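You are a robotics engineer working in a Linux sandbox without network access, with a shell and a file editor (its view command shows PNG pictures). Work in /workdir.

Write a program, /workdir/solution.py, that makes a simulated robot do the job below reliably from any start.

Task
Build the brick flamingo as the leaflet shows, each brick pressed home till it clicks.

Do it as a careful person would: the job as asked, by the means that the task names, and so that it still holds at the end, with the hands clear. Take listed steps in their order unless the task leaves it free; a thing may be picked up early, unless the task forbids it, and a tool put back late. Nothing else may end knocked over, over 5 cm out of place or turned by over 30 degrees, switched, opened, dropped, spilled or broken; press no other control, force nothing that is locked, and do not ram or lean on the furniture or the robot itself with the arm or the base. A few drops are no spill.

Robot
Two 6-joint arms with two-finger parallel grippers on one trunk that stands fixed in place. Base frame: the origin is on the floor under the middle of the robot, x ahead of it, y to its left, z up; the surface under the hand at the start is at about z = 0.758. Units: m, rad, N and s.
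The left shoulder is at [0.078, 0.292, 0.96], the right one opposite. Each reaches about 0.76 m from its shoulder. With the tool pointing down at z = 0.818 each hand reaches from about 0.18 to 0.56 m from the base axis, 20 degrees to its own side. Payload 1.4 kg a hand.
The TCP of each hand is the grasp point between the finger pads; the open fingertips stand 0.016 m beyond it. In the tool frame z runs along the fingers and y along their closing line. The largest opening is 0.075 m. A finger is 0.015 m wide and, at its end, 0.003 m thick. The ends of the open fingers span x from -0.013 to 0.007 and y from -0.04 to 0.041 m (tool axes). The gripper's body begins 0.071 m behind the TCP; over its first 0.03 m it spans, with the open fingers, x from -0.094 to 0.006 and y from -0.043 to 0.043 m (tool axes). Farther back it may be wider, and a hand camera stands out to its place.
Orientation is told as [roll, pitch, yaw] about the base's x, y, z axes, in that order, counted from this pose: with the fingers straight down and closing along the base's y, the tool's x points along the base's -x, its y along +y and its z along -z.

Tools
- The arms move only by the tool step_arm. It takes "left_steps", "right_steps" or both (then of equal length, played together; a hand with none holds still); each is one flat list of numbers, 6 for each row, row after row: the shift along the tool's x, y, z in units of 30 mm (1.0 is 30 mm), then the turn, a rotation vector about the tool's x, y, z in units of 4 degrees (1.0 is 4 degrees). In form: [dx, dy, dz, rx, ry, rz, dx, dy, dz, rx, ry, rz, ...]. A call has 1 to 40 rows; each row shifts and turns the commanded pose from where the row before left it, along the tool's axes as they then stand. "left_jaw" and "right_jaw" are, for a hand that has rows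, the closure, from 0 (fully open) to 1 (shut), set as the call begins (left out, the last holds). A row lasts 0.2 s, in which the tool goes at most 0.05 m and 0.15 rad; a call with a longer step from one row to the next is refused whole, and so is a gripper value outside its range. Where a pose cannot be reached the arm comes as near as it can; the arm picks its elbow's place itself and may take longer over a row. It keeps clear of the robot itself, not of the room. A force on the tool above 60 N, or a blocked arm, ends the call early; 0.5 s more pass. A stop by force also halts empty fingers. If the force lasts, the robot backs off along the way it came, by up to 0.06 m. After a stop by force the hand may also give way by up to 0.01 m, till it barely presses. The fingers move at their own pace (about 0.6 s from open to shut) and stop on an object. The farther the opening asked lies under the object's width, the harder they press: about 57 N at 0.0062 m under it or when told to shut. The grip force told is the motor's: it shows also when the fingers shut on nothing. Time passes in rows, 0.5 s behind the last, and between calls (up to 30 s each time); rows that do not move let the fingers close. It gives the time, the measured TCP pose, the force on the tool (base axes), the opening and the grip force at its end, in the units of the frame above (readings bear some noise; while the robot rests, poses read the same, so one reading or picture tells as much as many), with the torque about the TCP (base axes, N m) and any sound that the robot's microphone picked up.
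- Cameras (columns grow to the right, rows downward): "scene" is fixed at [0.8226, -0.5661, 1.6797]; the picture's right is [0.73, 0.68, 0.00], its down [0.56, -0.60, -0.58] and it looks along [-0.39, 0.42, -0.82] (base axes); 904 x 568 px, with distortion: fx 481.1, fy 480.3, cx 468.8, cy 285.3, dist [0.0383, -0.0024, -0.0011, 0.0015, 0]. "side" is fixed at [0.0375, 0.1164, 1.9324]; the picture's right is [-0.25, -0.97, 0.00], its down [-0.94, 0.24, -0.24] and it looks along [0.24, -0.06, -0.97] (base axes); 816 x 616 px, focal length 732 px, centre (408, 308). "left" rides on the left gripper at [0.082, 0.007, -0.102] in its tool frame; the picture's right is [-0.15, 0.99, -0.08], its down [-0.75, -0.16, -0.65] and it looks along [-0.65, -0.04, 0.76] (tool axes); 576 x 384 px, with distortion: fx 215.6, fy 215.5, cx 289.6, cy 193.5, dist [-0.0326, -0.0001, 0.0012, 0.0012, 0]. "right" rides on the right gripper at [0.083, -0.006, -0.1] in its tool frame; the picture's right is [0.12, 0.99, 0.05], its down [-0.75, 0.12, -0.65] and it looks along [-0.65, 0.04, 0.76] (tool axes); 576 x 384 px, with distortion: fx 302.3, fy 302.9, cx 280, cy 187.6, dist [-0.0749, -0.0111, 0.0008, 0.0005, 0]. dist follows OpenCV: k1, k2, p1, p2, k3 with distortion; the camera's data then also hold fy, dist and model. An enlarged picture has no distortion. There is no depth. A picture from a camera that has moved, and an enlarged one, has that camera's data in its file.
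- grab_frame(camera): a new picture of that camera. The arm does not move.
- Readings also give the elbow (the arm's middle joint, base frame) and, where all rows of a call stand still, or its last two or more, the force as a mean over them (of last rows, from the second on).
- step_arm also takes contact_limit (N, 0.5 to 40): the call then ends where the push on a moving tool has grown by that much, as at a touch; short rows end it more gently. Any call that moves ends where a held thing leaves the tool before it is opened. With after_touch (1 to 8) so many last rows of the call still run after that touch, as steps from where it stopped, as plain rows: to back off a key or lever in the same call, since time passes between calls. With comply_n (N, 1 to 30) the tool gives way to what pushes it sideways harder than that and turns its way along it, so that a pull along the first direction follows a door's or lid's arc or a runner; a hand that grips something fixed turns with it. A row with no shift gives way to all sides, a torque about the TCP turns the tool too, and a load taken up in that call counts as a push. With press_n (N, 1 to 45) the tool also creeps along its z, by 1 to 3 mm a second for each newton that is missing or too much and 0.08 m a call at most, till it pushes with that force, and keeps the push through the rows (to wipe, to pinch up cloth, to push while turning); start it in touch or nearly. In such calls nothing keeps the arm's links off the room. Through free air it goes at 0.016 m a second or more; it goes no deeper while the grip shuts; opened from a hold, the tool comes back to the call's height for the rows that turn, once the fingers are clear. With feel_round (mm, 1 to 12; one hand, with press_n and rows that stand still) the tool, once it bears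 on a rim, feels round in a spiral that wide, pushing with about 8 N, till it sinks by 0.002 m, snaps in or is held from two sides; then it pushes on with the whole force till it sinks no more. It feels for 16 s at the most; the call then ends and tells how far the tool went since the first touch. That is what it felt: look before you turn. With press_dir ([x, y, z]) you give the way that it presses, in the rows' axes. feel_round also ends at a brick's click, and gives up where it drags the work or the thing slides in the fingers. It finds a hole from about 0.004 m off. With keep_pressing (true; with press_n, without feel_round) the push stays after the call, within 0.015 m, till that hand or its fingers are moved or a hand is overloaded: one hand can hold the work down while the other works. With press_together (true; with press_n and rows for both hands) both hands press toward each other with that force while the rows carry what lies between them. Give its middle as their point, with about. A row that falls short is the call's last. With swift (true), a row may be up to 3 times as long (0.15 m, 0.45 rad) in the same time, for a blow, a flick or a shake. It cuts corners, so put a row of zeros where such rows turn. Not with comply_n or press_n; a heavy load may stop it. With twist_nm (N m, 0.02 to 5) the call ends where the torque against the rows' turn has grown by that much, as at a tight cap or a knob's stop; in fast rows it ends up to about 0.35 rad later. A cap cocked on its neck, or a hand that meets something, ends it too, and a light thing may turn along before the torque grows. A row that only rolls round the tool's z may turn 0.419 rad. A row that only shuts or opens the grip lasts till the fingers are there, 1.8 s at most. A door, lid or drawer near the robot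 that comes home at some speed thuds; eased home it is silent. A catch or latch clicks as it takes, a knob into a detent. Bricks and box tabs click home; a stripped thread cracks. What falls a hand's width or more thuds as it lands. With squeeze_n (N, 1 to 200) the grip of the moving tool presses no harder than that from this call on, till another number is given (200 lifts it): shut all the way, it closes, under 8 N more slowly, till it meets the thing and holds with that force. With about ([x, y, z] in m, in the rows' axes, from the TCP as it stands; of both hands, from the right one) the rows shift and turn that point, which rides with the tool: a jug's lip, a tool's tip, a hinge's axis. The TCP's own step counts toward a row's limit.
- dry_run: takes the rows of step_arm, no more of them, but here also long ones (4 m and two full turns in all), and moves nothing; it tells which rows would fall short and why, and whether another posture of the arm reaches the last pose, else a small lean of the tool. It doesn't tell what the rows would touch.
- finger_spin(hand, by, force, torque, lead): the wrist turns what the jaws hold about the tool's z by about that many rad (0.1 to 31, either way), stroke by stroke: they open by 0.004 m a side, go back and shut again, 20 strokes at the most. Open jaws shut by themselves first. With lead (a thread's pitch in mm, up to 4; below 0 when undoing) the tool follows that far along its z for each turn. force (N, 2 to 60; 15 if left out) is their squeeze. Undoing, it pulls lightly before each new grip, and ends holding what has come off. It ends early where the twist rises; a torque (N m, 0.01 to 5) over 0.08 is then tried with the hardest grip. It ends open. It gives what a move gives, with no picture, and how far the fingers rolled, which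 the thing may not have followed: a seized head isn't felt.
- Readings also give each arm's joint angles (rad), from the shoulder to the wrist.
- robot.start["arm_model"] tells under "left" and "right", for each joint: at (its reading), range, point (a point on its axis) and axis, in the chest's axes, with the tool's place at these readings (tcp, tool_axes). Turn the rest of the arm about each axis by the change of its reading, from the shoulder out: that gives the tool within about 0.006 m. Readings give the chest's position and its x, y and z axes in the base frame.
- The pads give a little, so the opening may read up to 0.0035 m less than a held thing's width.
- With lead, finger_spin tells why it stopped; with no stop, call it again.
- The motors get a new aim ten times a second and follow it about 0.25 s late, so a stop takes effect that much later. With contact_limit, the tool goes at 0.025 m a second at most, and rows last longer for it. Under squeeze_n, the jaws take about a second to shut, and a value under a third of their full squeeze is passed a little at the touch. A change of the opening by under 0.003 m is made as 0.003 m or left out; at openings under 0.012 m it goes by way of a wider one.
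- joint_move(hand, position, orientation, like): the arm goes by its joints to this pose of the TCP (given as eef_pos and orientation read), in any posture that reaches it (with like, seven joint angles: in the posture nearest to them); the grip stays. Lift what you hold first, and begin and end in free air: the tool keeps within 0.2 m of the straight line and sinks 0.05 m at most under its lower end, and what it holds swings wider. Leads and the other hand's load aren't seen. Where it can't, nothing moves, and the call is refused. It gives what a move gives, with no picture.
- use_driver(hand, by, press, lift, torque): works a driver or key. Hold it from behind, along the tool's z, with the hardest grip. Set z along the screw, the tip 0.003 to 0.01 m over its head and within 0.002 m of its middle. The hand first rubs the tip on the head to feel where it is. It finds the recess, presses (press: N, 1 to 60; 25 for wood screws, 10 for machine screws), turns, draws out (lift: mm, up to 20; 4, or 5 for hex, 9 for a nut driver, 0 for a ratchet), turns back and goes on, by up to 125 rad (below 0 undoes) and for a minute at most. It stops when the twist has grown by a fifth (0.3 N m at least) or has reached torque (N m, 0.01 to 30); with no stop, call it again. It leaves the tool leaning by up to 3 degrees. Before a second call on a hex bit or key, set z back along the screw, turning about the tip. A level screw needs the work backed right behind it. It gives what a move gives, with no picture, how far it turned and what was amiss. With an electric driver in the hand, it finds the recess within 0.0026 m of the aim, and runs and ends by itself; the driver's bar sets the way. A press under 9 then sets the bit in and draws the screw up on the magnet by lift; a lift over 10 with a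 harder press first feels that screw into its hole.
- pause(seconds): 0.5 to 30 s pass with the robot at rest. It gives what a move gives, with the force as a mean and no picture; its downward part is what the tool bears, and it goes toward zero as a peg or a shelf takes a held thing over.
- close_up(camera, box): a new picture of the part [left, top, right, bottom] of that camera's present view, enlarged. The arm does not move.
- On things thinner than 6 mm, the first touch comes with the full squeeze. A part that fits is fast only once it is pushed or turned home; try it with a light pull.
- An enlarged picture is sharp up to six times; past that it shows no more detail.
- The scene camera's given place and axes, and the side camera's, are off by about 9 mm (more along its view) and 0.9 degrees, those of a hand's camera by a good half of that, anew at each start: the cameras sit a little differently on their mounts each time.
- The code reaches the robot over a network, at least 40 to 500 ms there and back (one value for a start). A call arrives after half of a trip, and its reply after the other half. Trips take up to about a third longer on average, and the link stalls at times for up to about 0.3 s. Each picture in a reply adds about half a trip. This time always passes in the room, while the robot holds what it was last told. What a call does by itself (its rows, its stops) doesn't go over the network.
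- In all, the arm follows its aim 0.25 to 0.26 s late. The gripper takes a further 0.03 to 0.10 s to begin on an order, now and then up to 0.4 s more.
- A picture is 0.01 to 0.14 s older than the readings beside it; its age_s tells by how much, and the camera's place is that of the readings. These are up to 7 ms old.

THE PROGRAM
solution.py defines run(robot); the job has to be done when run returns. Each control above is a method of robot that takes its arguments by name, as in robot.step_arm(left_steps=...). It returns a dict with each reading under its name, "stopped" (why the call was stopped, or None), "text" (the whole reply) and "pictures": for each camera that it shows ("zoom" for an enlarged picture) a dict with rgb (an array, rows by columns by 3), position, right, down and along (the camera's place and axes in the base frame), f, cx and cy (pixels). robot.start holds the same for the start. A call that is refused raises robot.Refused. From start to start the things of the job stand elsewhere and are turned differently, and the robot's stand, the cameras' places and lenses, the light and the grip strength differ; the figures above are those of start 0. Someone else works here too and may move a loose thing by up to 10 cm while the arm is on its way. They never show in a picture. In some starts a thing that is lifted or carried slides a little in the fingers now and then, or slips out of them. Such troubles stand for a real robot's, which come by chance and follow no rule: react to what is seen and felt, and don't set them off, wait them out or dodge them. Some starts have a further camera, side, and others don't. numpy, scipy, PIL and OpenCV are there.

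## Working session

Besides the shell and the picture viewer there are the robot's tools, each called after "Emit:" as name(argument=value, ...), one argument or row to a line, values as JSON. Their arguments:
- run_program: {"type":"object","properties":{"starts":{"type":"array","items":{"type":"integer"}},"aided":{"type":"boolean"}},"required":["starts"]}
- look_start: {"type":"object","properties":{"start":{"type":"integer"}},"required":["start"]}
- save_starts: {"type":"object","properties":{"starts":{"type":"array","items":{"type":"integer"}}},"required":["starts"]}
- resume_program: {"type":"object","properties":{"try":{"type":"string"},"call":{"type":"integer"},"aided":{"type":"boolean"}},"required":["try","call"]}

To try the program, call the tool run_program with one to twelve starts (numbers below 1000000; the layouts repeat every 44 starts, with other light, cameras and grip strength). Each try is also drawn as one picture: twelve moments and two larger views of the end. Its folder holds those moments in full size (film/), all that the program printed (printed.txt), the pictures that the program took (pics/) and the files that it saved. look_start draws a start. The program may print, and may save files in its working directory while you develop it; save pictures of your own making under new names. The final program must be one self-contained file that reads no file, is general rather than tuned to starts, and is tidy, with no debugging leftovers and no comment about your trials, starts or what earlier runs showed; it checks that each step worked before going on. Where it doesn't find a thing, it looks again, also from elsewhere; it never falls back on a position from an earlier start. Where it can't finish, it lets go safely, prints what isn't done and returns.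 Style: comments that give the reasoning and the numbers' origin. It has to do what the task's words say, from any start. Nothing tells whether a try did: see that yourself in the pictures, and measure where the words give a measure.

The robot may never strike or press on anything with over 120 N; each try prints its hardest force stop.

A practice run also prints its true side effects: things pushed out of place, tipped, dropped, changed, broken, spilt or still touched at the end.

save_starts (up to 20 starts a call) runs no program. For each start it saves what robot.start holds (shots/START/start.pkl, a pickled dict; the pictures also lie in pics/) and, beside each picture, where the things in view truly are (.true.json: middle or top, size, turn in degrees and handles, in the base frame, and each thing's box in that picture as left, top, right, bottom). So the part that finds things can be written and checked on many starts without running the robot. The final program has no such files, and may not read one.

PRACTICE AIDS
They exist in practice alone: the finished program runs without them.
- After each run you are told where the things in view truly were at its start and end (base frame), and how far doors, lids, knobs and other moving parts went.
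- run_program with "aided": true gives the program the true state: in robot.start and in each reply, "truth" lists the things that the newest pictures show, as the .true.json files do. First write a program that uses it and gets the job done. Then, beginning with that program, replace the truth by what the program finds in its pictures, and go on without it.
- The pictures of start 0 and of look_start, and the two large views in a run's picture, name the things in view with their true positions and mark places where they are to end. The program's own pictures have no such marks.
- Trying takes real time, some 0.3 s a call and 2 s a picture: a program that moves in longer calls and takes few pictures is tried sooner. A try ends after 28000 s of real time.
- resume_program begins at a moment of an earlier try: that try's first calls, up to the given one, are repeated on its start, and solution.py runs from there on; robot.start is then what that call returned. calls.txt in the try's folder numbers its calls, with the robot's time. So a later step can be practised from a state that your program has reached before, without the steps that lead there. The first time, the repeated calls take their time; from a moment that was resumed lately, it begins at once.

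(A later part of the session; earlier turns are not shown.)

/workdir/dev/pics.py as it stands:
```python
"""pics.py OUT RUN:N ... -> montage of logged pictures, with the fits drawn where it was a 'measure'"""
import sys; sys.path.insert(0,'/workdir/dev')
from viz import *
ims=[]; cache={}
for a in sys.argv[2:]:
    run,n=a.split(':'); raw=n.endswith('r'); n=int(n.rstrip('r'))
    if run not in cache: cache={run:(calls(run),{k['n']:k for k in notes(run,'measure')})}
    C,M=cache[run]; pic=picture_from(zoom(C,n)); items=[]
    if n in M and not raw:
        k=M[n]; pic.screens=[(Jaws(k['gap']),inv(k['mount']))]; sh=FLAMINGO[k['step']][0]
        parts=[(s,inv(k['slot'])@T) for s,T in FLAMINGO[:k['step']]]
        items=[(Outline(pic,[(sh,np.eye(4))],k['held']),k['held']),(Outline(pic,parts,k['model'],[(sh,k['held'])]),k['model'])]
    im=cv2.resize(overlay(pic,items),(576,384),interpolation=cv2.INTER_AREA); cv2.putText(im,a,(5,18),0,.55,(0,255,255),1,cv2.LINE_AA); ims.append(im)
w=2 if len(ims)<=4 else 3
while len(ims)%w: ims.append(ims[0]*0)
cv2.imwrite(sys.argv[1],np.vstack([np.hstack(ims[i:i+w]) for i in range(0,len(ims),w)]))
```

```bash
cd /workdir && cat src/j_join.py src/i_look.py
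```

```text
from i_look import *


# ----------------------------------------------------------------------------
# Setting a held brick on its studs and pressing it home
# ----------------------------------------------------------------------------

CATCH = 0.8 * MM          # the studs' bevels draw in a brick that is no farther off ...
CAUGHT = 3.6 * MM         # ... and it then sinks below this height over its place
TOUCH = 3.0               # N; enough to rest on something
SWING, SHOULDER = np.eye(6)[:2]
# A swing of each joint (rad) that is sure to make it slide both ways; it raises the hand.
WIND_UP = np.array([18, -20, -65, 45, 36, 36]) * 1e-3
# Pushes (N), each with its place (mm) along the brick: a tight one is rocked
# home. Push fits take up to 38 N, and the robot stops by itself at 60.
PUSHES = (12, 0), (26, 0), (40, 0), (40, -5), (40, 5), (47, 0)


def off_by(shape, T):
    """How far the worst corner of a brick is beside its place."""
    return np.linalg.norm((apply(T, shape.sole) - shape.sole)[:, :2], axis=1).max()


def push_point(step, aside):
    """Where to push on this step's brick, on the plate. Beyond the legs it would pry the tower off."""
    point = seat_of(step) + aside * MM * EX
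    if point[2] > BRICK_HEIGHT:
        point[0] = np.clip(point[0], -2 * PITCH + 3 * MM, 3 * PITCH - 3 * MM)
    return point


class Joining:
    """The loose plate slides more easily than a brick on its studs, so a miss
    can't be rubbed out. It is measured and mended in the air."""

    def __init__(self, bench, arm, slot):
        self.bench, self.arm, self.slot, self.shape = bench, arm, slot, arm.held.shape
        self.clicks = arm.clicks
        self.off = shift(z=LIFT)             # the brick's frame in that of its place
        self.bias = np.zeros(3)              # what the pictures are found to add to that
        self.level = bench.plate[2, 3]
        # A neighbour in the same layer is passed at a distance.
        last, beside = bench.built[-1][0], (slot - bench.built[-1][1])[:3, 3]
        touching = abs(beside[0]) < self.shape.half[0] + last.half[0] + 2 * MM and abs(beside[2]) < MM
        self.away = 10 * MM * np.sign(beside[0]) * touching * EX

    @property
    def home(self):
        return self.sunk and self.arm.clicks > self.clicks

    @property
    def sunk(self):
        return self.caught and self.off[2, 3] < STUD_HEIGHT / 2

    @property
    def caught(self):
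        return self.off[2, 3] < CAUGHT and off_by(self.shape, self.off) < 3 * CATCH

    def tool_for(self, share, height):
        """The tool pose that holds the brick over its place, with a share of the distance to a neighbour."""
        T = self.bench.plate @ shift(*share * self.away) @ self.slot @ inv(self.arm.held.pose)
        if self.arm.ease(shift(z=HOVER) @ T) < 0:
            raise Interrupted("the brick's place is out of reach with this grip")
        return self.arm.above(T, height)

    def measure(self):
        """Take the brick and its place from one picture, so that the errors of
        the arm and of the camera's mount drop out."""
        bench, arm, shape = self.bench, self.arm, self.shape
        place, brick = bench.plate @ self.slot, arm.pose @ arm.held.pose
        # The plate at the tower's foot fixes the tower's distance best.
        picture = arm.look(np.vstack([ball(apply(brick, shape.middle), shape.reach + 5 * MM),
                                      ball(place[:3, 3], 35 * MM), ball(np.r_[place[:2, 3], self.level], 48 * MM)]), 1.0)
        parts = [(part, inv(self.slot) @ T) for part, T in bench.built]
        beside = [(part, inv(picture.camera) @ place @ T) for part, T in parts if T[2, 3] > -MM]
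        held = locate(picture, [(shape, np.eye(4))], brick, 2 * MM, beside)
        # A brick that has caught may have lifted the model along, or set it down again.
        guesses = place, brick @ inv(self.off), shift(z=self.level - bench.plate[2, 3]) @ place
        model = best_fit((find(picture, parts, guess, radius, [(shape, held.pose)]) for radius in (6 * MM, 13 * MM)
                          for guess in guesses for find in (locate_level, locate)), 0.7)
        if (inv(model.pose) @ held.pose)[2, 3] < BRICK_HEIGHT:
            # Its lower rim is now hidden, or merges with the brick under it, and would
            # mislead; so its distance and turn are kept as they were seen in free air.
            sight = np.r_[unit(inv(held.pose)[:3, 3]), 0, 0, 0] / (0.02 * MM)
            steady = locate(picture, [(shape, np.eye(4))], brick, 2 * MM, beside,
                            belief(2 * MM, 0.05 * DEG) + np.outer(sight, sight))
            held = steady if steady.score > held.score - 0.15 else held
        keep("measure", n=arm.robot.n, step=len(bench.built), slot=self.slot, held=held.pose, model=model.pose, mount=arm.mount, gap=arm.gap, camera=picture.camera)  # DEV
        trace("   measure", held.score, model.score, "off", mmdeg(inv(model.pose) @ held.pose), "slip", mmdeg(inv(arm.held.pose) @ arm.mount @ held.pose)[[0, 2, 4]], "place", mmdeg(inv(place) @ picture.camera @ model.pose)[[0, 1, 2, 5]], "F", arm.force[2])  # DEV
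        if min(held.score, model.score) < 0.4:
            raise Interrupted("the brick or the model is not where it was")
        arm.held.pose, self.off = arm.mount @ held.pose, shift(*-self.bias) @ inv(model.pose) @ held.pose
        bench.plate = upright(picture.camera @ model.pose) @ inv(self.slot)
        if self.off[2, 3] > 0.65 * STUD_HEIGHT:
            self.clicks = arm.clicks         # any click so far came from another joint

    def way_up(self):
        """Commands that lift the brick off; the shoulder goes first, so that it doesn't rub."""
        arm = self.arm
        low, top = arm.kin.inverse(np.array([self.tool_for(0, HOVER), self.tool_for(1, LIFT)]))
        return arm.leading(arm.joints - 0.008 * SHOULDER + np.outer([0, 0.15, 1], top - low))

    def line_up(self, command, aim):
        """Hover where the shoulder alone can lower the brick to the aim, as friction
        then keeps the other joints still, and lower it. Gives the command for that
        hover, and how far the brick landed from where it was expected.

        A small correction would be swallowed by friction or end in a jerk. So each
        one repeats the whole approach, on which the joints lag as they did before.
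        """
        arm = self.arm
        low, side, top = arm.kin.inverse(np.array([self.tool_for(0, HOVER), self.tool_for(1, HOVER + 8 * MM),
                                                   self.tool_for(1, LIFT)]))
        approach = np.array([top + WIND_UP, top, side, low]) - low
        # Far out, the shoulder would rise on a straight way down and then lag on the wrong side.
        approach[:, 1] = np.minimum(approach[:, 1], [-0.06, -0.035, -0.012, 0])
        for attempt in range(14):
            arm.send(np.vstack([self.way_up() if attempt else arm.sent, command + approach]), 7 * MM)
            self.measure()
            if self.caught:
                return command, 0
            place = arm.pose @ arm.held.pose @ inv(self.off) @ shift(*aim)
            turns = np.linspace(-0.01, 0.06, 141)
            # The swing joint creeps on a little the way it came.
            postures = arm.joints - 0.0007 * SWING + np.outer(turns, SHOULDER)
            lowered = inv(place) @ arm.kin.forward(postures) @ arm.held.pose
            touch = np.abs(lowered[:, 2, 3] - STUD_HEIGHT).argmin()
            miss = off_by(self.shape, lowered[touch])
            trace("   hover", attempt, "miss", miss / MM, mmdeg(shift(*aim) @ lowered[touch]), "resid", (arm.read - command) * 1000)  # DEV
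            if miss < CATCH * (0.9 + 0.08 * attempt) and tilt_of(lowered[touch]) < (1 + 0.1 * attempt) * DEG:
                arm.send([command + (turns[touch] + TOUCH * arm.bearing(arm.pose, place[:3, 3])) * SHOULDER], 3 * MM)
                trace("   landed")  # DEV
                self.measure()
                return command, ((self.off - lowered[touch])[:3, 3] - aim) * [1, 1, 0]
            if attempt > 2 and miss > 8 * MM:
                break
            change = arm.kin.inverse(place @ shift(z=STUD_HEIGHT) @ inv(arm.held.pose)) - arm.joints
            rise = (HOVER - STUD_HEIGHT) * (2 if self.off[2, 3] < STUD_HEIGHT + 0.5 * MM else 1)    # more if it rests
            change += 0.0007 * SWING - SHOULDER * rise / norm((place[:3, 3] - arm.kin.base)[:2])
            command = command + change * (1 if miss > 2.5 * MM else 0.7)
        raise Interrupted(f"the {self.shape.name} could not be lined up with its studs")

    def unloaded(self):
        """The command that leaves no load on the hand once the brick is home and the model on the table."""
        arm = self.arm
        drop = (arm.pose @ arm.held.pose)[2, 3] - self.bias[2] - self.slot[2, 3] - self.level
        lead = (arm.sent - arm.read).clip(-FRICTION, FRICTION)
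        return arm.kin.inverse(shift(z=-drop) @ arm.pose) - arm.offsets + lead

    def press(self):
        """Push ever harder till the brick clicks, as long as it may be on its studs."""
        arm, bench, rest = self.arm, self.bench, self.unloaded()
        for force, aside in PUSHES:
            if self.home or not self.caught and (force > 30 or off_by(self.shape, self.off) > 2 * CATCH):
                break
            arm.push(rest, force, apply(bench.plate, push_point(len(bench.built), aside)))
            trace("   press", force, "click" * (arm.clicks > self.clicks))  # DEV
            self.measure()
        return rest

    def run(self):
        """Gives the command that leaves the hand at the seated brick without a load."""
        arm = self.arm
        self.measure()
        self.level = self.bench.plate[2, 3]
        command = arm.kin.inverse(self.tool_for(0.3, HOVER + 5 * MM)) - arm.offsets - np.sign(WIND_UP) * FRICTION
        # The pictures may err by some tenths of a millimetre; each miss tells where not to aim.
        aims = lattice(*[np.linspace(-2, 2, 21) * MM] * 2, [0])
        chance, drift = bell(aims, CATCH), 0
        for _ in range(8):
            command, slid = self.line_up(command, aims[chance.argmax()] - drift)
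            drift = (drift + slid) / 2
            rest = self.press()
            if self.sunk:
                keep("home", n=arm.robot.n, clicked=self.home)  # DEV
                return rest
            # On top of the studs the brick's true height is known; pictures err along the line of sight.
            excess, sight = self.off[2, 3] - STUD_HEIGHT, unit((inv(arm.held.pose) @ arm.mount)[:3, 3])
            error = sight * excess * sight[2] / (sight[2] ** 2 + 0.2) * (abs(excess) < 1.6 * MM)
            chance *= 1 - 0.8 * bell(aims - (self.off[:3, 3] - error) * [1, 1, 0], CATCH)
            arm.send(self.way_up(), 7 * MM)
            self.measure()
            if self.caught:                  # so fast that the model came along
                return self.press()
            self.bias += error
        raise Interrupted(f"the {self.shape.name} did not go onto its studs")
from h_plan import *


# ----------------------------------------------------------------------------
# Moving about and looking for things
# ----------------------------------------------------------------------------

class GiveUp(Exception):
    """The job cannot be finished."""


def overlap(shape, T, other, U):
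    """Whether two bricks would stand in each other."""
    return any((np.abs(apply(inv(A) @ B, 0.6 * b.sole + b.middle) - a.middle) < np.r_[a.half, 14 * MM]).all(1).any()
               for a, A, b, B in ((shape, T, other, U), (other, U, shape, T)))


def resting(T):
    """A tilt under a few degrees is the picture's error rather than the brick's."""
    return upright(T) if tilt_of(T) < 5 * DEG else T


class Lookout:
    def __init__(self, robot):
        self.arms = [Arm(robot, hand) for hand in ("left", "right")]
        self.cameras = [FixedCamera(robot, name) for name in ("scene", "side") if name in robot.start["pictures"]]
        self.mishaps = Interrupted, robot.Refused
        self.bench, self.surveyed = Bench(), False
        self.active = None                   # one arm works while the other stands aside
        self.last_seen = None                # where the next brick went missing

    def park(self, arm):
        self.go_near(arm, arm.kin.forward(HOME + [0.7 * arm.side, 0, 0, 0, 0, 0] + arm.offsets))
        arm.anchor()
        self.active = None

    def travel(self, arm, goal, gap=None):
        if self.active not in (None, arm):
            self.park(self.active)
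        self.active = arm
        if arm.adrift:
            arm.anchor()
        arm.follow(best_path(self.bench, arm, goal, gap or arm.gap), gap=gap)

    def go_near(self, arm, goal, gap=None):
        """To look, or to stand aside, it does no harm to fall a little short."""
        try:
            self.travel(arm, goal, gap)
        except Interrupted as why:
            trace("   fell short", why)  # DEV
            if norm((arm.pose - goal)[:3, 3]) > 0.1:
                arm.glide(arm.above(arm.pose, 2 * LIFT))
                self.travel(arm, goal, gap)

    def nearer_arm(self, place):
        return min(self.arms, key=lambda arm: norm(place - arm.kin.base) - 0.05 * (arm is self.active))

    def survey(self):
        """Calibrate the arms, and find the plate, the bricks and what is in the way."""
        bench = self.bench
        for arm in self.arms:
            self.park(arm)
            for swing in (0.3, 0, 0.7):
                if arm.find_fingers():
                    break
                arm.follow([HOME + [swing * arm.side, 0, 0, 0, 0, 0]], gap=WIDEST)    # another background
        self.find_build()
        bench.table = bench.plate[2, 3]
        self.calibrate_arms()
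        views = []
        for arm in self.arms[::-1]:
            for swing, pitch in ((-0.8, 0), (-0.8, 0.45), (0, 0.45), (0, 0), (0.8, 0), (0.8, 0.45)):
                self.go_near(arm, arm.kin.forward(np.array([swing * arm.side, 0, 0.1, -0.15 - pitch, 0, 0]) + arm.offsets))
                picture = arm.look(ball(arm.pose[:3, 3], 1))
                views.append((picture, clear_part(arm, picture)))
        bench.chart(views)
        self.search([shape for shape, _ in FLAMINGO[1:]])
        bench.take_stock()
        self.surveyed = True

    def calibrate_arms(self):
        bench, views = self.bench, []
        for arm in self.arms:
            poses = viewpoints(bench, arm, bench.plate[:3, 3], 0.36)
            for batch in np.array_split(unlike(arm, poses[:60], 12), 2):
                if sum(view[0] is arm for view in views) < 5:
                    for pose in sorted(batch, key=lambda pose: arm.kin.inverse(pose)[5]):
                        self.go_near(arm, pose)
                        fit = self.sight_build(arm, 1.5)
                        if fit:
                            views.append((arm, arm.read, fit.pose))
        if any(sum(view[0] is arm for view in views) < 3 for arm in self.arms):
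            raise GiveUp("the base plate could not be seen well enough to calibrate the arms")
        bench.plate = calibrate(views)
        bench.table = bench.plate[2, 3]

    def sight_build(self, arm, margin):
        """The fit of the model in a picture from where the hand is, or None.
        Only a plate that is seen whole is sure not to be off by a stud."""
        bench, guess = self.bench, self.bench.plate
        screens = [(arm.held.shape, inv(arm.mount) @ arm.held.pose)] if arm.held else []
        for _ in range(2):
            picture = arm.look(apply(guess, BASE.corners), margin)
            fit = recognise_build(picture, bench.table, bench.built, bench.plate, screens)
            if fit and picture.inside(picture.project(apply(fit.pose, BASE.corners)), -5).all():
                return fit
            guess, margin = (picture.camera @ fit.pose, 1.5) if fit else (guess, 2.3)
        return None

    def check_build(self, arm, tries=3):
        """Look where the model stands now; tells whether it was seen."""
        bench = self.bench
        for pose in unlike(arm, viewpoints(bench, arm, bench.plate[:3, 3], 0.3)[:25], tries):
            self.go_near(arm, pose)
            fit = self.sight_build(arm, 1.25)
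            if fit:
                bench.plate = upright(arm.camera @ fit.pose)
                return True
        return False

    def find_build(self):
        """Look for the plate all over the middle of the table."""
        bench = self.bench
        last = shift(0.46, 0, bench.table) if bench.plate is None else bench.plate
        for step in sorted(lattice([-0.12, 0, 0.12], [-0.36, -0.18, 0, 0.18, 0.36], [0]), key=norm):
            bench.plate = shift(*step) @ last
            holder = [arm for arm in self.arms if arm.held]
            if self.check_build(holder[0] if holder else self.nearer_arm(bench.plate[:3, 3]), 1):
                return
        raise GiveUp("the base plate was not found")

    def take_in(self, picture, place, radius, expected=None):
        """Note the bricks that a hand's picture shows round a place. An expected
        brick that isn't there is forgotten."""
        bench = self.bench
        area, furniture = place[:2] + [[-radius], [radius]], bench.relief(without=bench.loose, parts=[])
        # At the picture's border, the end of a long brick would pass for a short one.
        seen = [(s.evidence, Brick(s.shape, resting(s.pose))) for s in recognise(picture, place[2], area)
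                if picture.inside(picture.project(apply(s.fit.pose, ball(s.shape.middle, s.shape.reach + 6 * MM)))).all()
                and np.abs(s.pose[:2, 3] - place[:2]).max() < radius - s.shape.reach - 5 * MM
                and s.pose[2, 3] > read_map(furniture, s.pose[:3, 3]) - 15 * MM]     # not one of the leaflet's drawings
        if expected:
            bench.loose.remove(expected)
            alike = [brick.pose for _, brick in seen if brick.shape is expected.shape
                     and norm((brick.pose - expected.pose)[:3, 3]) < 25 * MM]
            guess = alike[0] if alike else picture.camera @ locate_brick(picture, expected.shape, expected.pose, 14 * MM).pose
            again = Sighting(picture, expected.shape, nearest_turn(expected.shape, guess, expected.pose))
            trace("   again", expected.shape.name, again.score, again.shape is expected.shape, (again.pose - expected.pose)[:3, 3] / MM, tilt_of(again.pose) / DEG, [(b.shape.name, e) for e, b in seen], again.evidence)  # DEV
            if again.shape in (expected.shape, None) and again.score > 0.42:
                # From behind, a slope looks like a narrow brick; a tie goes to the earlier view.
                expected.pose = resting(again.pose)
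                seen.append((1.3 * again.evidence, expected))
        for _, brick in sorted(seen, key=lambda option: -option[0]):
            known = [(other.shape, other.pose) for other in bench.loose]
            known += [(shape, bench.plate @ slot) for shape, slot in bench.built[1:]]
            spare = sum(shape is brick.shape for shape, _ in FLAMINGO[len(bench.built):])
            if spare and not any(overlap(brick.shape, brick.pose, *other) for other in known):
                bench.loose.append(brick)
                if brick is not expected: trace("   new", brick.shape.name, brick.pose[:3, 3] / MM, yaw_of(brick.pose) / DEG, tilt_of(brick.pose) / DEG)  # DEV

    def inspect(self, place, expected=None, choice=0):
        """Take a close look at a place; another choice gives another viewpoint."""
        arm = self.nearer_arm(place)
        poses = unlike(arm, viewpoints(self.bench, arm, place, 0.3)[:20], choice + 1)
        if len(poses):
            self.go_near(arm, poses[-1], WIDEST)
            self.take_in(arm.look(ball(place, 0.085), 1.0), place, 0.13, expected)

    def glimpses(self):
        """(shape, place) of what the fixed cameras show, roughly."""
        if self.active:
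            self.park(self.active)
        for camera in self.cameras:
            found = []
            for middle in lattice([0.3, 0.5, 0.7], np.linspace(-0.57, 0.57, 5), [self.bench.table]):
                corners = middle + lattice([-0.125, 0.125], [-0.17, 0.17], [0.01])
                found += [(s.shape, s.pose[:3, 3])
                          for s in recognise(camera.look(corners), self.bench.table, corners[[0, -1], :2])]
            yield from sorted(found, key=lambda glimpse: glimpse[1][1])

    def search(self, shapes, near=None):
        """Look till these bricks are known: first where one was last, then where
        the fixed cameras show some, then all over the table."""
        bench = self.bench

        def missing():
            known = [brick.shape for brick in bench.loose]
            return {shape for shape in shapes if known.count(shape) < shapes.count(shape)}

        def places():
            if near is not None:
                for step in sorted(lattice(*[[-0.09, 0, 0.09]] * 2, [0]), key=norm):
                    yield np.r_[near[:2], bench.table] + step, None, 0
                    if not step.any() and norm((near - bench.plate[:3, 3])[:2]) < 0.1:      # it may lie on the model
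                        for shape, slot in bench.built[:1:-1]:
                            yield apply(bench.plate @ slot, shape.studs.top * EZ), None, 0
            for choice in (0, 1):
                for shape, place in self.glimpses():
                    if shape.colour in {shape.colour for shape in missing()} and not any(
                            brick.shape is shape and norm(brick.pose[:3, 3] - place) < 0.04 for brick in bench.loose):
                        yield place, None, choice
                for brick in list(bench.loose):          # one may have been taken for another
                    if brick in bench.loose and any(brick.shape.colour == shape.colour or brick.shape.build == shape.build
                                                    for shape in missing()):
                        yield brick.pose[:3, 3], brick, 1 + choice
                for y in np.arange(-0.7, 0.71, 0.14) + 0.07 * choice:
                    for x in np.arange(0.22, 0.8, 0.11) + 0.05 * choice:
                        yield np.array([x, y, bench.table]), None, 0

        where = places()
        while missing():
            look = next(where, None)
            if look is None:
                break
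            with contextlib.suppress(*self.mishaps):     # the other places may still be seen
                self.inspect(*look)
        trace("search done, missing", [shape.name for shape in missing()])  # DEV
```

```bash
cd /workdir && ls runs | tail -8; cat runs/035*/out.txt | tail -20; cat runs/035*/calls.txt | tail -12; cat dev/st.py; cat src/c_fit.py | sed -n 120,201p
```

```text
031_start94
031_start96
031_start97
031_start99
032_start101
033_start105
034_start96
035_start101
#5    left brick 0.235 [10 5.05 25 0.40 3.60 -1.86]
545 918.6 s close_up
546 922.4 s step_arm
547 922.6 s close_up
548 925.3 s step_arm
549 926.6 s step_arm
550 927.9 s step_arm
551 930.2 s step_arm
552 932.5 s step_arm
553 933.4 s step_arm
554 934.7 s step_arm
555 936.8 s step_arm
556 937.0 s close_up
"""offline state loader"""
import sys; sys.path.insert(0,'/workdir/dev')
from cal_data import *
from viz import *
import devtools, k_build
from k_build import *
def state(run,n,C=None):
    devtools.S.robot=Fake(C or {0:read_first(run)}); j=devtools.restore(run,n,Builder); devtools.S.robot=None; return j
def read_first(run):
    with open(f'/workdir/runs/{run}/log.pkl','rb') as f: return pickle.load(f)
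def mapview(run,B,extra=None,w=900,crop=None):
    colours=list(notes(run,'chart'))[-1]['colours']
    im=colours[...,::-1].copy(); im[B.clutter>0]=(im[B.clutter>0]*.4+np.array([0,0,150])).astype(np.uint8)
    cv2.drawContours(im,cv2.findContours(B.top,cv2.RETR_EXTERNAL,cv2.CHAIN_APPROX_SIMPLE)[0],-1,(255,255,0),1)
    for s in B.fixed[:1]: cv2.polylines(im,[cv2.convexHull(cells_of(s))],True,(255,0,0),2)
    for sh,T in [(b.shape,b.pose) for b in B.loose]+[(BASE,B.plate)]+(extra or []): cv2.polylines(im,[cv2.convexHull(cells_of(apply(T,sh.corners)))],True,(0,255,0),2)
    im=np.ascontiguousarray(im.transpose(1,0,2)[::-1,::-1]); return cv2.resize(im,(w,w*im.shape[0]//im.shape[1]),interpolation=cv2.INTER_AREA)
devtools.S.quiet=False
        match, weight = self.agreement(pose)
        weight *= sample(self.picture.legible, [self.draw(pose)[0]])[0]
        return float(weight[chosen] @ match[chosen, 0] / weight[chosen].sum())

    def slide(self, pose, radius, step=2.0):
        """The best (score, pose) among shifts across the view within radius (m)."""
        if len(self) < 10:
            return 0.0, pose
        middle = apply(pose, self.points.mean(0))
        reach = max(radius * self.picture.f / middle[2], step)
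        grid = np.arange(-int(reach / step), int(reach / step) + 1) * step
        offsets = np.stack(np.meshgrid(grid, grid), -1).reshape(-1, 2)
        offsets = offsets[np.hypot(*offsets.T) <= reach + step / 2]
        match, weight = self.agreement(pose, offsets, step / 2)
        scores = weight @ match / weight.sum()
        best = int(scores.argmax())
        return float(scores[best]), shift(*offsets[best] * middle[2] / self.picture.f) @ pose

    def nearby_edges(self, pixels, normals, reach):
        """Offsets along each normal at which the picture has an edge, with
        their strengths between 0 and 1."""
        steps = np.arange(-reach - 2, reach + 3, dtype=float)
        line = pixels[:, None] + steps[:, None] * normals[:, None]
        side = normals[:, None, ::-1] * [1.2, -1.2]
        image = self.picture.smooth(0.7)
        left, middle, right = (sample(image, line + k * side) for k in (-1, 0, 1))
        profile = (left + middle + right) / 3
        slope = np.linalg.norm(profile[:, 2:] - profile[:, :-2], axis=2) / 2
        before, here, after = slope[:, :-2], slope[:, 1:-1], slope[:, 2:]
        crosswise = np.linalg.norm(right - left, axis=2)[:, 2:-2] / 2.4
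        faint = self.picture.faint(profile[:, 2:-2].mean(2))
        strength = here ** 2 / (here ** 2 + 3 * crosswise ** 2 + (1.5 * faint) ** 2)
        strength *= ((here > before) & (here >= after)) * strength
        strength *= np.sqrt(here / (here.max(1, keepdims=True) + 1e-6))
        fraction = (before - after) / (2 * np.minimum(before - 2 * here + after, -1e-6))
        return steps[2:-2] + np.clip(fraction, -0.5, 0.5), strength


def belief(*spreads):
    """Information matrix for standard deviations of a frame's six freedoms."""
    return np.diag(1 / np.square(np.hstack([np.broadcast_to(s, 3) for s in spreads])))


class Fit:
    """Refines the pose of a group of bricks until its edges lie on the picture's.

    prior is a (pose, information) pair in the group's own axes. Each round
    looks for edges near the drawn ones and narrows how far they may be off.
    """

    def __init__(self, picture, parts, pose, screens=(), prior=None, blur=3.0):
        expected, trust = prior or (pose, belief(20 * MM, 10 * DEG))
        self.pose, self.outline = pose, Outline(picture, parts, pose, screens)
        for count, width in enumerate(np.geomspace(blur, 0.7, 5)):
            if count == 3:
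                self.outline = Outline(picture, parts, self.pose, screens)
            if len(self.outline) < 20:
                break
            self.improve(width, expected, trust)
        self.score = self.outline.score(self.pose)
        # Summed over the edges, so that a whole brick beats a part of itself.
        self.evidence = (self.score - 0.4) * len(self.outline)

    def improve(self, width, expected, trust):
        outline = self.outline
        pixels, normals, weight = outline.draw(self.pose)
        offsets, strength = outline.nearby_edges(pixels, normals, int(2 * width + 2))
        X = apply(self.pose, outline.points)
        push = np.c_[normals, -(normals * X[:, :2]).sum(1) / X[:, 2]] * outline.picture.f / X[:, 2:]
        push = push @ self.pose[:3, :3]
        J = np.c_[push, np.cross(outline.points, push)]
        # Neighbouring points share their errors (bevels, shadows), so each
        # counts as if it were uncertain by a pixel plus 0.3 mm.
        weight = weight / (1 + width ** 2 / 2 + (0.3 * MM * outline.picture.f / X[:, 2]) ** 2)
        to_prior, step = to_twist(inv(self.pose) @ expected), np.zeros(6)
        for _ in range(6):
            chance = strength * np.exp(-0.5 * ((offsets - (J @ step)[:, None]) / width) ** 2)
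            chance /= chance.sum(1, keepdims=True) + 0.15
            information = J.T @ (J * (weight * chance.sum(1))[:, None])
            pull = J.T @ (weight * (chance * offsets).sum(1))
            step = np.linalg.solve(information + trust, pull + trust @ to_prior)
        self.pose = self.pose @ from_twist(step)
```

```bash
cd /workdir && cat src/e_arm.py
```

```text
from d_find import *


# ----------------------------------------------------------------------------
# An arm with its hand camera
# ----------------------------------------------------------------------------

WIDEST = 75 * MM
ROW_UNITS = np.repeat([30 * MM, 4 * DEG], 3)
# Measured on the arm: how far each joint trails its command while it slides
# (rad), and how hard it pushes for a given lead (N m / rad).
FRICTION = np.array([4.3, 14, 9, 6, 7, 8]) * 1e-3
STIFFNESS = np.array([80, 80, 80, 10, 10, 10])
# Drawn in and 0.25 m over the table, the hand is clear of everything on it.
HOME = np.array([0, -0.15, 0.2, -0.2, 0, 0])
# The middle of what the camera sees past the fingers lies this far off the tool's z.
CLEAR_VIEW = 21 * DEG
# Middle and half size of the beam that carries the arms, and of a shoulder, from pictures.
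TRUNK = np.array([[(0, 0, 0.83), (0.16, 0.432, 0.03)], [(0, 0.3, 1), (0.115, 0.045, 0.2)]])
KEEP_OFF = 20 * MM        # the robot refuses to go much nearer to itself


class Interrupted(Exception):
    """A step did not go as planned; look again and plan anew."""


def zoom_box(data, points, margin):
    """The part of a camera's view that shows these points (in the camera's frame)."""
    size = np.array(np.shape(data["rgb"])[1::-1], float)
    lens = np.array([[data["f"], 0, data["cx"]], [0, data.get("fy", data["f"]), data["cy"]], [0, 0, 1]])
    ahead = np.c_[np.clip(points[:, :2] / np.maximum(points[:, 2:], 1e-3), -1.4, 1.4), np.ones(len(points))]
    pixels = cv2.projectPoints(ahead, np.zeros(3), np.zeros(3), lens,
                               np.array(data.get("dist", np.zeros(5)), float))[0][:, 0]
    low, high = np.clip(pixels.min(0), 0, size), np.clip(pixels.max(0), 0, size)
    half = size * np.clip(margin * ((high - low) / size).max(), 1 / 6, 1) / 2
    middle = np.clip((low + high) / 2, half, size - half)
    return [float(v) for v in np.r_[middle - half, middle + half]]


def ball(middle, radius):
    return middle + radius * np.vstack([np.eye(3), -np.eye(3)])


def near_trunk(points):
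    """For each point, from 0 where it keeps off the robot's trunk to 1 where it touches."""
    near, out = points[..., 0] < TRUNK[0, 1, 0] + KEEP_OFF, np.zeros(points.shape[:-1])
    beyond = np.maximum(np.abs(np.abs(points[near])[:, None] - TRUNK[:, 0]) - TRUNK[:, 1], 0)
    out[near] = np.maximum(1 - np.linalg.norm(beyond, axis=-1).min(-1) / KEEP_OFF, 0)
    return out


class FixedCamera:
    def __init__(self, robot, name):
        self.robot, self.name, self.lens = robot, name, robot.start["pictures"][name]
        self.camera = told_frame(self.lens)

    def look(self, points, margin=1.0):
        box = zoom_box(self.lens, apply(inv(self.camera), points), margin)
        return picture_from(self.robot.close_up(camera=self.name, box=box)["pictures"]["zoom"], self.camera)


class Arm:
    """Poses are true ones: the readings corrected by the joints' zero errors."""

    def __init__(self, robot, hand):
        self.robot, self.hand, self.side = robot, hand, 1 if hand == "left" else -1
        self.model, self.chest = robot.start["arm_model"][hand], np.array(robot.start["chest position"])
        self.told = self.kin = Kinematics(self.model, self.chest)     # as the robot reckons, and as calibrated
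        self.range = self.kin.limits.T + [[0.02], [-0.02]]
        self.range[0, 2] = 9 * DEG - self.kin.fore_angle      # the elbow stays short of straight
        self.offsets, self.clicks, self.pops = np.zeros(6), 0, 0
        self.note(robot.start)
        self.first = self.sent = self.read     # the joint angles at the start, and the commanded ones
        self.adrift = False                    # whether a stop has moved that command
        self.lens = robot.start["pictures"][hand]
        self.mount = inv(self.pose) @ told_frame(self.lens)
        self.held = None                       # a Brick, with its pose in the tool's frame

    def note(self, reply):
        rotation = Rotation.from_euler("xyz", reply[self.hand + "_orientation"]).as_matrix()
        # The pose is told in finer steps than the joint angles are.
        self.read = self.told.inverse(frame(rotation, reply[self.hand + "_eef_pos"]) @ FINGERS_DOWN)
        self.gap, self.posture = reply[self.hand + "_finger_gap"], list(reply[self.hand + "_joint angles"])
        # A joint clicks as it goes home, and pops as it springs.
        self.clicks += str(reply.get("heard")).count("click")
        self.pops += str(reply.get("heard")).count("pop")
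        if reply.get("heard") and reply["heard"] != "click": trace("   HEARD", reply["heard"])  # DEV
        self.force = np.array(reply.get(self.hand + "_mean force", reply[self.hand + "_wrist_force"]))  # DEV
        self.reply = reply  # DEV

    @property
    def joints(self):
        return self.read + self.offsets

    @property
    def pose(self):
        return self.kin.forward(self.joints)

    @property
    def camera(self):
        return self.pose @ self.mount

    def ease(self, T):
        """How far (rad) the joints stay from their limits, and the elbow from
        straight, at a tool pose or a stack of them; negative out of reach."""
        q = self.kin.inverse(T) - self.offsets
        room = np.minimum(q - self.kin.limits[:, 0], self.kin.limits[:, 1] - q).min(-1)
        # Near a straight elbow or a wrist bent right aside, small steps of the
        # tool need large ones of the joints.
        return np.minimum.reduce([room, (q[..., 2] + self.kin.fore_angle - 10 * DEG) / 2,
                                  65 * DEG - np.abs(q[..., 4])])

    def hull(self, *gaps):
        """Points on the underside of the hand as it goes between these openings."""
        inner, outer = min(gaps) / 2, max(gaps) / 2
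        z, far, thick = np.array(Finger.SECTIONS[::-1]).T * MM
        points = []
        for level in np.array([16, 9, 1, -9, -22, -40]) * MM:
            back, out = np.interp(level, z, far), outer + np.interp(level, z, thick)
            points.append(lattice(np.linspace(back, 7 * MM, int(-back / (15 * MM)) + 2),
                                  [-out, -inner, inner, out], [level]))
        wide = max(50 * MM, outer + 30 * MM)
        return np.vstack(points + [
            lattice([-0.085], [-wide, -inner, inner, wide], [-0.046]),                     # finger carriers
            lattice(np.linspace(-0.1, 0.012, 5), np.linspace(-wide, wide, 5), [-0.06]),    # rack
            lattice([-0.1, 0.012], [-0.05, 0, 0.05], [-0.09]),
            lattice([-0.13, 0.0], [-0.04, 0.04], [-0.14, -0.21]),                          # wrist motors
            self.mount[:3, 3] - np.outer([0.03, 0.055], EX),                               # camera stalk
            apply(self.mount, lattice([-0.016, 0.016], [-0.016, 0.016], [-0.028, 0.003]))])

    def bulk(self, *gaps):
        """The same from the present opening on, and with what the hand holds."""
        load = [apply(self.held.pose, self.held.shape.sole)] if self.held else []
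        return np.vstack([self.hull(self.gap, *gaps)] + load)

    def above(self, T, height):
        """The pose that far over T, or as far as the arm gets; beside the trunk, aslant."""
        rises = height * lattice([0, 0.3, 0.6], [0], [1])
        rise = rises[near_trunk(apply(T, self.bulk()) + rises[:, None]).max(1).argmin()]
        poses = np.array([shift(*share * rise) @ T for share in np.linspace(1, 0, 12)])
        return poses[np.minimum(self.ease(poses), 0.01).argmax()]

    def send(self, commands, step, gap=None, **options):
        """Go through these commanded joint angles in rows of about step metres."""
        path = [self.sent]
        for command in np.clip(commands, *self.range):
            probes = self.kin.forward(np.linspace(path[-1], command, 7))
            pace = max(max(norm(v[:3]) / step, norm(v[3:]) / min(4 * step, 0.13))
                       for v in map(to_twist, inv(probes[:-1]) @ probes[1:]))
            path.extend(np.linspace(path[-1], command, int(6 * pace) + 2)[1:])
        aims = self.told.forward(np.array(path))
        rows = np.array([to_twist(T) / ROW_UNITS for T in inv(aims[:-1]) @ aims[1:]])
        if gap is not None:
            options[self.hand + "_jaw"] = float(np.clip(1 - gap / WIDEST, 0, 1))
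        for first in range(0, len(rows), 40):
            options[self.hand + "_steps"] = rows[first:first + 40].ravel().tolist()
            reply = self.robot.step_arm(**options)
            self.note(reply)
            trouble = reply["stopped"] or [key for key in reply if "out of reach" in key]
            if trouble:
                self.sent, self.adrift = self.read, True
                raise Interrupted(f"the {self.hand} arm stopped: {trouble}")
        self.sent = path[-1]

    def leading(self, path):
        """Commands for a path of true joint angles: each joint leads by its friction."""
        commands, before, lead = [], self.joints, np.zeros(6)
        for q in path:
            moves = np.abs(q - before) > 0.2 * FRICTION
            lead, before = np.where(moves, np.sign(q - before) * FRICTION, lead), np.where(moves, q, before)
            commands.append(q - self.offsets + lead)
        return commands

    def follow(self, path, step=35 * MM, **options):
        self.send(self.leading(path), step, **options)

    def glide(self, *poses, step=12 * MM, **options):
        """Take the tool along straight lines through these poses."""
        self.follow(self.kin.inverse(straight_way(self.pose, *poses)), step, **options)

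    def bearing(self, T, point):
        """The extra lead of the joints for each newton of pushing down at a
        point. Shared out like this, it neither tilts nor shifts the soft hand."""
        return self.kin.torques(self.kin.inverse(T), point, -EZ) / STIFFNESS

    def push(self, rest, force, point):
        """Press down for a moment, from and back to the command rest. This has to fit in one
        call, as one that ends under a heavy load counts as blocked. A push in
        which a joint springs, often the one that has just clicked, is repeated."""
        for force in np.linspace(force, max(force, 0.7 * force + 13), 3):
            deep, clicks, pops = rest + force * self.bearing(self.pose, point), self.clicks, self.pops
            twist = to_twist(inv(self.told.forward(rest)) @ self.told.forward(deep))
            try:
                self.send([rest, deep, deep, deep, rest], max(7 * MM, norm(twist[:3]) / 14, norm(twist[3:]) / 56))
            except Interrupted as why:       # the jolt of a brick that snaps home can set off the force stop
                trace("   push stopped", why)  # DEV
                self.send([self.read], 10 * MM)
            if self.pops == pops or self.clicks - clicks > self.pops - pops:
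                return
            trace("   push again")  # DEV

    def grip(self, gap):
        self.send([self.sent] * 2, 10 * MM, gap)

    def settle(self, T, tolerance):
        """Nudge the joints that friction left short till the tool is at T."""
        for _ in range(4):
            if norm((self.pose - T)[:3, 3]) < tolerance:
                break
            miss, lead = self.kin.inverse(T) - self.joints, self.sent - self.read
            push = np.sign(miss) * np.maximum(np.sign(miss) * lead, 0.6 * FRICTION) + miss
            self.send([self.read + np.where(np.abs(miss) > 0.12 * FRICTION, push, lead)], 10 * MM)

    def anchor(self):
        """Rows count from the commanded pose, which is unknown after a stop;
        a joint move to where the hand is sets it anew."""
        aim = self.told.forward(self.read)
        angles = Rotation.from_matrix((aim @ FINGERS_DOWN)[:3, :3]).as_euler("xyz")
        try:
            reply = self.robot.joint_move(hand=self.hand, position=aim[:3, 3].tolist(),
                                          orientation=angles.tolist(), like=self.posture)
        except self.robot.Refused as why:
            trace("anchor refused", why)  # DEV
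            return
        self.sent, self.adrift = self.read, False
        self.note(reply)

    def look(self, points, margin=1.1):
        """A hand-camera picture, enlarged round these points of the room."""
        box = zoom_box(self.lens, apply(inv(self.camera), points), margin)
        data = self.robot.close_up(camera=self.hand, box=box)["pictures"]["zoom"]
        return picture_from(data, self.camera, [(Jaws(self.gap), inv(self.mount))])

    def find_fingers(self):
        """Measure how the camera sits on the hand from the open fingers' outline."""
        parts = [(Jaws(self.gap), np.eye(4))]
        picture = self.look(apply(self.pose, parts[0][0].edges(None)[0]), 1.25)
        picture.screens = []
        told = inv(self.mount)
        guesses = [Outline(picture, parts, shift(z=depth) @ told).slide(shift(z=depth) @ told, 16 * MM, 4)
                   for depth in np.arange(-24, 25, 2) * MM]
        fits = (Fit(picture, parts, guess, prior=(told, belief(5 * MM, 0.5 * DEG)), blur=6)
                for _, guess in sorted(guesses, key=lambda guess: -guess[0]))
        fit = best_fit(fits, 1.0)
        trace(self.hand, "fingers", fit.score, to_twist(told @ inv(fit.pose)) / np.repeat([MM, DEG], 3))  # DEV
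        # The long edges alone, with the tips missed, would score two thirds.
        if fit.score > 0.85:
            self.mount = inv(fit.pose)
        return fit.score > 0.85
```

```bash
cd /workdir && cat src/d_find.py | sed -n 1,222p
```

```text
from c_fit import *


# ----------------------------------------------------------------------------
# Finding bricks: studs first, then the shape that carries them
# ----------------------------------------------------------------------------

WORK_AREA = np.array([[0.10, -0.80], [0.92, 0.80]])   # the table within the arms' reach
MAP_STEP = 0.6 * MM                                   # pixel size of the view from above

# Hue (degrees), saturation, and logarithm of the brightness against the surroundings:
# as the cameras usually show them, and how much light and colour cast make them vary.
COLOURS = {"pink": [(-22, 0.42, 0), (13, 0.08, 0.35)], "red": [(1, 0.81, -0.61), (8, 0.12, 0.35)],
           "orange": [(22, 0.85, -0.33), (6, 0.15, 0.35)], "green": [(75, 0.72, -0.43), (10, 0.13, 0.35)],
           "blue": [(208, 0.45, -0.2), (12, 0.1, 0.35)], "white": [(30, 0.1, 0.22), (110, 0.09, 0.3)],
           "black": [(30, 0.12, -1.42), (110, 0.11, 0.3)]}
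FORMS = list({shape.build: shape for shape in SHAPES[1:]}.values())     # one of each, whatever its colour


def on_level(picture, pixels, height):
    """Where the rays through these pixels meet a level plane."""
    rays = unit(picture.rays(pixels)) @ picture.camera[:3, :3].T
    eye = picture.camera[:3, 3]
    return eye + rays * (height - eye[2]) / np.minimum(rays[..., 2:], -0.3)


def lens(f, centre):
    return np.array([[f, 0, centre[0]], [0, f, centre[1]], [0, 0, 1]])


def from_above(picture, height, area):
    """The picture as its camera would take it when turned straight down, where
    all stud tops at this height are circles of one size. None if it shows
    nothing of the area."""
    seen = on_level(picture, lattice(*[np.linspace(0, n, 5) for n in picture.size]), height)[:, :2]
    low, high = np.maximum(seen.min(0), area[0]), np.minimum(seen.max(0), area[1])
    if (high - low).min() < 2 * PITCH:
        return None
    eye = picture.camera[:3, 3]
    camera = frame(np.diag([1.0, -1.0, -1.0]), eye)
    f, centre = (eye[2] - height) / MAP_STEP, np.array([eye[0] - low[0], high[1] - eye[1]]) / MAP_STEP
    warp = lens(picture.f, picture.centre) @ (inv(picture.camera) @ camera)[:3, :3] @ inv(lens(f, centre))
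    source = picture.smooth(0.7) if picture.f > 1.5 * f else picture.rgb
    rgb = cv2.warpPerspective(source, warp, tuple(((high - low) / MAP_STEP).astype(int)),
                              flags=cv2.INTER_LINEAR | cv2.WARP_INVERSE_MAP)
    return Picture(rgb, f, centre, camera)


def find_studs(view):
    """Middles and strengths of the double rings that hollow studs show from
    above; the middles as x + iy, in pixels from the point under the camera."""
    y, x = np.mgrid[-11:12, -11:12]
    radius, angle = np.hypot(x, y), np.arctan2(y, x)
    rings = sum(np.exp(-0.5 * ((radius - r / MAP_STEP) / 0.7) ** 2) / r
                for r in (STUD_RADIUS - STUD_BEVEL, HOLE_RADIUS - STUD_BEVEL))
    field = view.directions(0)
    match = sum(cv2.filter2D(field[..., k] * view.legible, -1, rings * wave(2 * angle))
                for k, wave in enumerate((np.cos, np.sin))) / cv2.filter2D(view.legible, -1, rings)
    rows, columns = np.nonzero((match > 0.33) & (match == cv2.dilate(match, np.ones((21, 21)))))
    return (np.c_[columns, rows] - view.centre) @ [1, -1j], match[rows, columns]


def stud_grids(studs, strength):
    """Groups of studs that stand on one square grid, each as {cell: stud's index}."""
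    pitch = PITCH / MAP_STEP
    pairs = np.argwhere(np.triu(np.abs(np.abs(studs[:, None] - studs) / pitch - 1) < 0.17))
    taken = set()
    for i, j in sorted(pairs, key=lambda pair: -strength[pair].min()):
        if i in taken or j in taken:
            continue
        grid, queue, step = {0j: i, 1 + 0j: j}, [0j, 1 + 0j], studs[j] - studs[i]
        for cell in queue:
            for way in (1, 1j, -1, -1j):
                here = studs[grid[cell]]
                ahead = here - studs[grid[cell - way]] if cell - way in grid else step * way
                miss = np.abs(studs - here - ahead)
                if cell + way not in grid and miss.min() < 0.17 * pitch and miss.argmin() not in grid.values():
                    grid[cell + way] = miss.argmin()
                    queue.append(cell + way)
        if len(grid) > 2:
            taken.update(grid.values())
        yield grid


def kind_of(form, outline, pose):
    """Of the bricks with this form, the one whose colour lies inside the outline; or None."""
    picture, pixels = outline.picture, outline.draw(pose)[0]
    rim = pixels[~outline.on_stud]
    inside, around = (sample(picture.rgb, [rim + share * (rim.mean(0) - rim) for share in shares])
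                      for shares in ((0.1, 0.2, 0.35), (-0.3, -0.6)))
    # A face that mirrors a lamp looks pale, so only the darker half counts. That may
    # lie in deep shade, which the studs never do.
    faces, studs = inside[inside.sum(2) <= np.median(inside.sum(2))], sample(picture.rgb, [pixels[outline.on_stud]])[0]
    rgb, around = (np.median(faces, 0) + np.median(studs, 0)) / 2, np.median(around, (0, 1))
    hue, saturation, _ = cv2.cvtColor(rgb[None, None] / 255, cv2.COLOR_RGB2HSV)[0, 0]
    values = np.array([wrap(hue - 60, 360) + 60, saturation, np.log((rgb.mean() + 1) / (around.mean() + 1))])
    odd = {name: np.square((values - usual) / spread).sum() for name, (usual, spread) in COLOURS.items()}
    kind = min((kind for kind in SHAPES if kind.build == form.build), key=lambda kind: odd[kind.colour])
    return kind if odd[kind.colour] < min(*odd.values(), 17) + 8 else None


def placements(grid, studs, strength, view, forms):
    """The (shape, frame in the room) pairs that would explain a grid of studs."""
    options = []
    for shape in forms:
        own = shape.studs.centres @ [1, 1j]
        cells = np.round((own - own[0]) / PITCH)
        for way in (1, 1j, -1, -1j)[:4 // shape.symmetry]:
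            for origin in {seen - cell * way for seen in grid for cell in cells}:
                pairs = [(k, grid[at]) for k, at in enumerate(origin + cells * way) if at in grid]
                if len(pairs) >= 2:
                    mine, theirs = np.array(pairs).T
                    support = strength[theirs].sum() - 0.3 * len(pairs) - 0.1 * (len(own) - len(pairs))
                    options.append((support, shape, own[mine], studs[theirs]))
    options.sort(key=lambda option: -option[0])
    for support, shape, own, seen in options[:8]:
        if support > options[0][0] - 0.3:
            # The grid's apparent size tells how far below the camera it lies.
            gain, origin = np.linalg.lstsq(np.vander(own, 2), seen, rcond=None)[0]
            middle = origin / abs(gain)
            place = view.camera[:3, 3] + [middle.real, middle.imag, -view.f / abs(gain) - shape.studs.top]
            yield shape, shift(*place) @ turn(EZ * np.angle(gain))


class Sighting:
    """A brick as one picture shows it; its shape is None where the picture doesn't bear it out."""

    def __init__(self, picture, form, guess):
        pose = inv(picture.camera) @ guess
        trust = belief(15 * MM, np.array([6, 6, 10]) * DEG)
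        self.fit = fit = Fit(picture, [(form, np.eye(4))], pose, prior=(pose, trust))
        self.pose, self.evidence = picture.camera @ fit.pose, fit.evidence
        self.score = min(fit.outline.score(fit.pose, part) for part in (fit.outline.on_stud, ~fit.outline.on_stud))
        # Seen edge-on, any long line would pass for a row of studs.
        steep = unit(inv(fit.pose)[:3, 3] - form.height * EZ)[2] > np.sin(24 * DEG)
        good = self.score > 0.5 and steep and fit.outline.share > 0.45
        self.shape = kind_of(form, fit.outline, fit.pose) if good else None


def at_height(picture, guess, height):
    """The guess moved along its line of sight to this height; None if that is far.
    From afar a grid's size says little; the table's height says more."""
    eye = picture.camera[:3, 3]
    ray = guess[:3, 3] - eye
    if abs(height - guess[2, 3]) < 0.12 * abs(ray[2]) and unit(ray)[2] < -0.4:
        return frame(guess[:3, :3], eye + ray * (height - eye[2]) / ray[2])
    return None


def recognise(picture, table, area=WORK_AREA):
    """All bricks that lie studs up in a picture, best first."""
    view = from_above(picture, table + 22 * MM, area)
    if view is None:
        return []
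    studs, strength = find_studs(view)
    found = []
    for grid in stud_grids(studs, strength):
        ranked = []
        for shape, guess in placements(grid, studs, strength, view, FORMS if len(grid) <= 16 else []):
            guess = at_height(picture, guess, np.clip(guess[2, 3], table - 8 * MM, table + 12 * MM))
            if guess is not None:
                pose = inv(picture.camera) @ guess
                score, pose = Outline(picture, [(shape, np.eye(4))], pose, most=400).slide(pose, 1 * MM, 1.5)
                ranked.append((score, shape, picture.camera @ pose))
        ranked.sort(key=lambda option: -option[0])
        tried = [Sighting(picture, shape, guess) for score, shape, guess in ranked[:4]
                 if score > max(0.2, 0.6 * ranked[0][0])]
        found += sorted((sighting for sighting in tried if sighting.shape), key=lambda sighting: sighting.evidence)[-1:]
    return sorted(found, key=lambda sighting: -sighting.evidence)


def locate(picture, parts, guess, radius, screens=(), trust=None):
    """Fit a group of bricks that lies within radius of a guessed frame in the room."""
    pose = inv(picture.camera) @ guess
    step = max(2.0, radius * picture.f / pose[2, 3] / 12)
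    pose = Outline(picture, parts, pose, screens, most=700).slide(pose, radius, step)[1]
    prior = None if trust is None else (pose, trust)
    rough = Fit(picture, parts, pose, screens, prior, blur=max(3.0, 1.2 * MM * picture.f / pose[2, 3]))
    return Fit(picture, parts, rough.pose, screens, prior, blur=1.5)


def locate_brick(picture, shape, guess, radius):
    """One stud off, most edges of a long brick still match; so those places are tried, too."""
    parts = [(shape, np.eye(4))]
    fit, most = locate(picture, parts, guess, radius), (shape.build[0] - 1) // 2
    others = [Fit(picture, parts, fit.pose @ shift(studs * PITCH)) for studs in range(-most, most + 1) if studs]
    return max([fit] + [other for other in others if other.score > fit.score], key=lambda option: option.evidence)


def locate_level(picture, parts, guess, radius, screens=()):
    """The same for the model. Held level at first, it can't tip till one layer passes for the next."""
    level = locate(picture, parts, guess, radius, screens, belief(10 * MM, np.array([0.1, 0.1, 5]) * DEG))
    return Fit(picture, parts, level.pose, screens, blur=1.5)


def best_fit(fits, enough):
    """The first of the fits that scores well enough, or else the best."""
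    tried = []
    for fit in fits:
        tried.append(fit)
        if fit.score > enough:
            break
    return max(tried, key=lambda fit: fit.score)


def recognise_build(picture, table, parts, like, screens=()):
    """The fit of the base plate and the parts on it, wherever in the picture; or None."""
    view = from_above(picture, table + BASE.studs.top, WORK_AREA)
    if view is None:
        return None
    studs, strength = find_studs(view)
    guesses = [at_height(picture, guess, np.clip(guess[2, 3], table - 30 * MM, table + 30 * MM))
               for grid in stud_grids(studs, strength) if len(grid) > 12
               for _, guess in placements(grid, studs, strength, view, [BASE])]
    fits = [locate(picture, parts, nearest_turn(BASE, guess, like) @ way, 2 * MM, screens)
            for guess in guesses if guess is not None for way in BASE.turns[:1 + (len(parts) > 2)]]
    fits.append(locate(picture, parts, like, 10 * MM, screens))
    # One stud off, most studs still match; the plate's rim does not.
    rims = [fit.outline.score(fit.pose, ~fit.outline.on_stud) for fit in fits]
    trace("   build", [(fit.score, rim) for fit, rim in zip(fits, rims)])  # DEV
    good = [(fit.score + rim, fit) for fit, rim in zip(fits, rims) if min(fit.score, rim) > 0.62]
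    return max(good, key=lambda option: option[0])[1] if good else None
```

```bash
cd /workdir && python3 dev/pics.py /tmp/p.png 035_start101:5 && ls runs/035_start101 runs/032_start101
```

```text
runs/032_start101:
calls.txt
film
film.png
log.pkl
notes.pkl
pics
printed.txt
solution.py

runs/035_start101:
calls.txt
film
film.png
log.pkl
notes.pkl
out.txt
pics
printed.txt
solution.py
```

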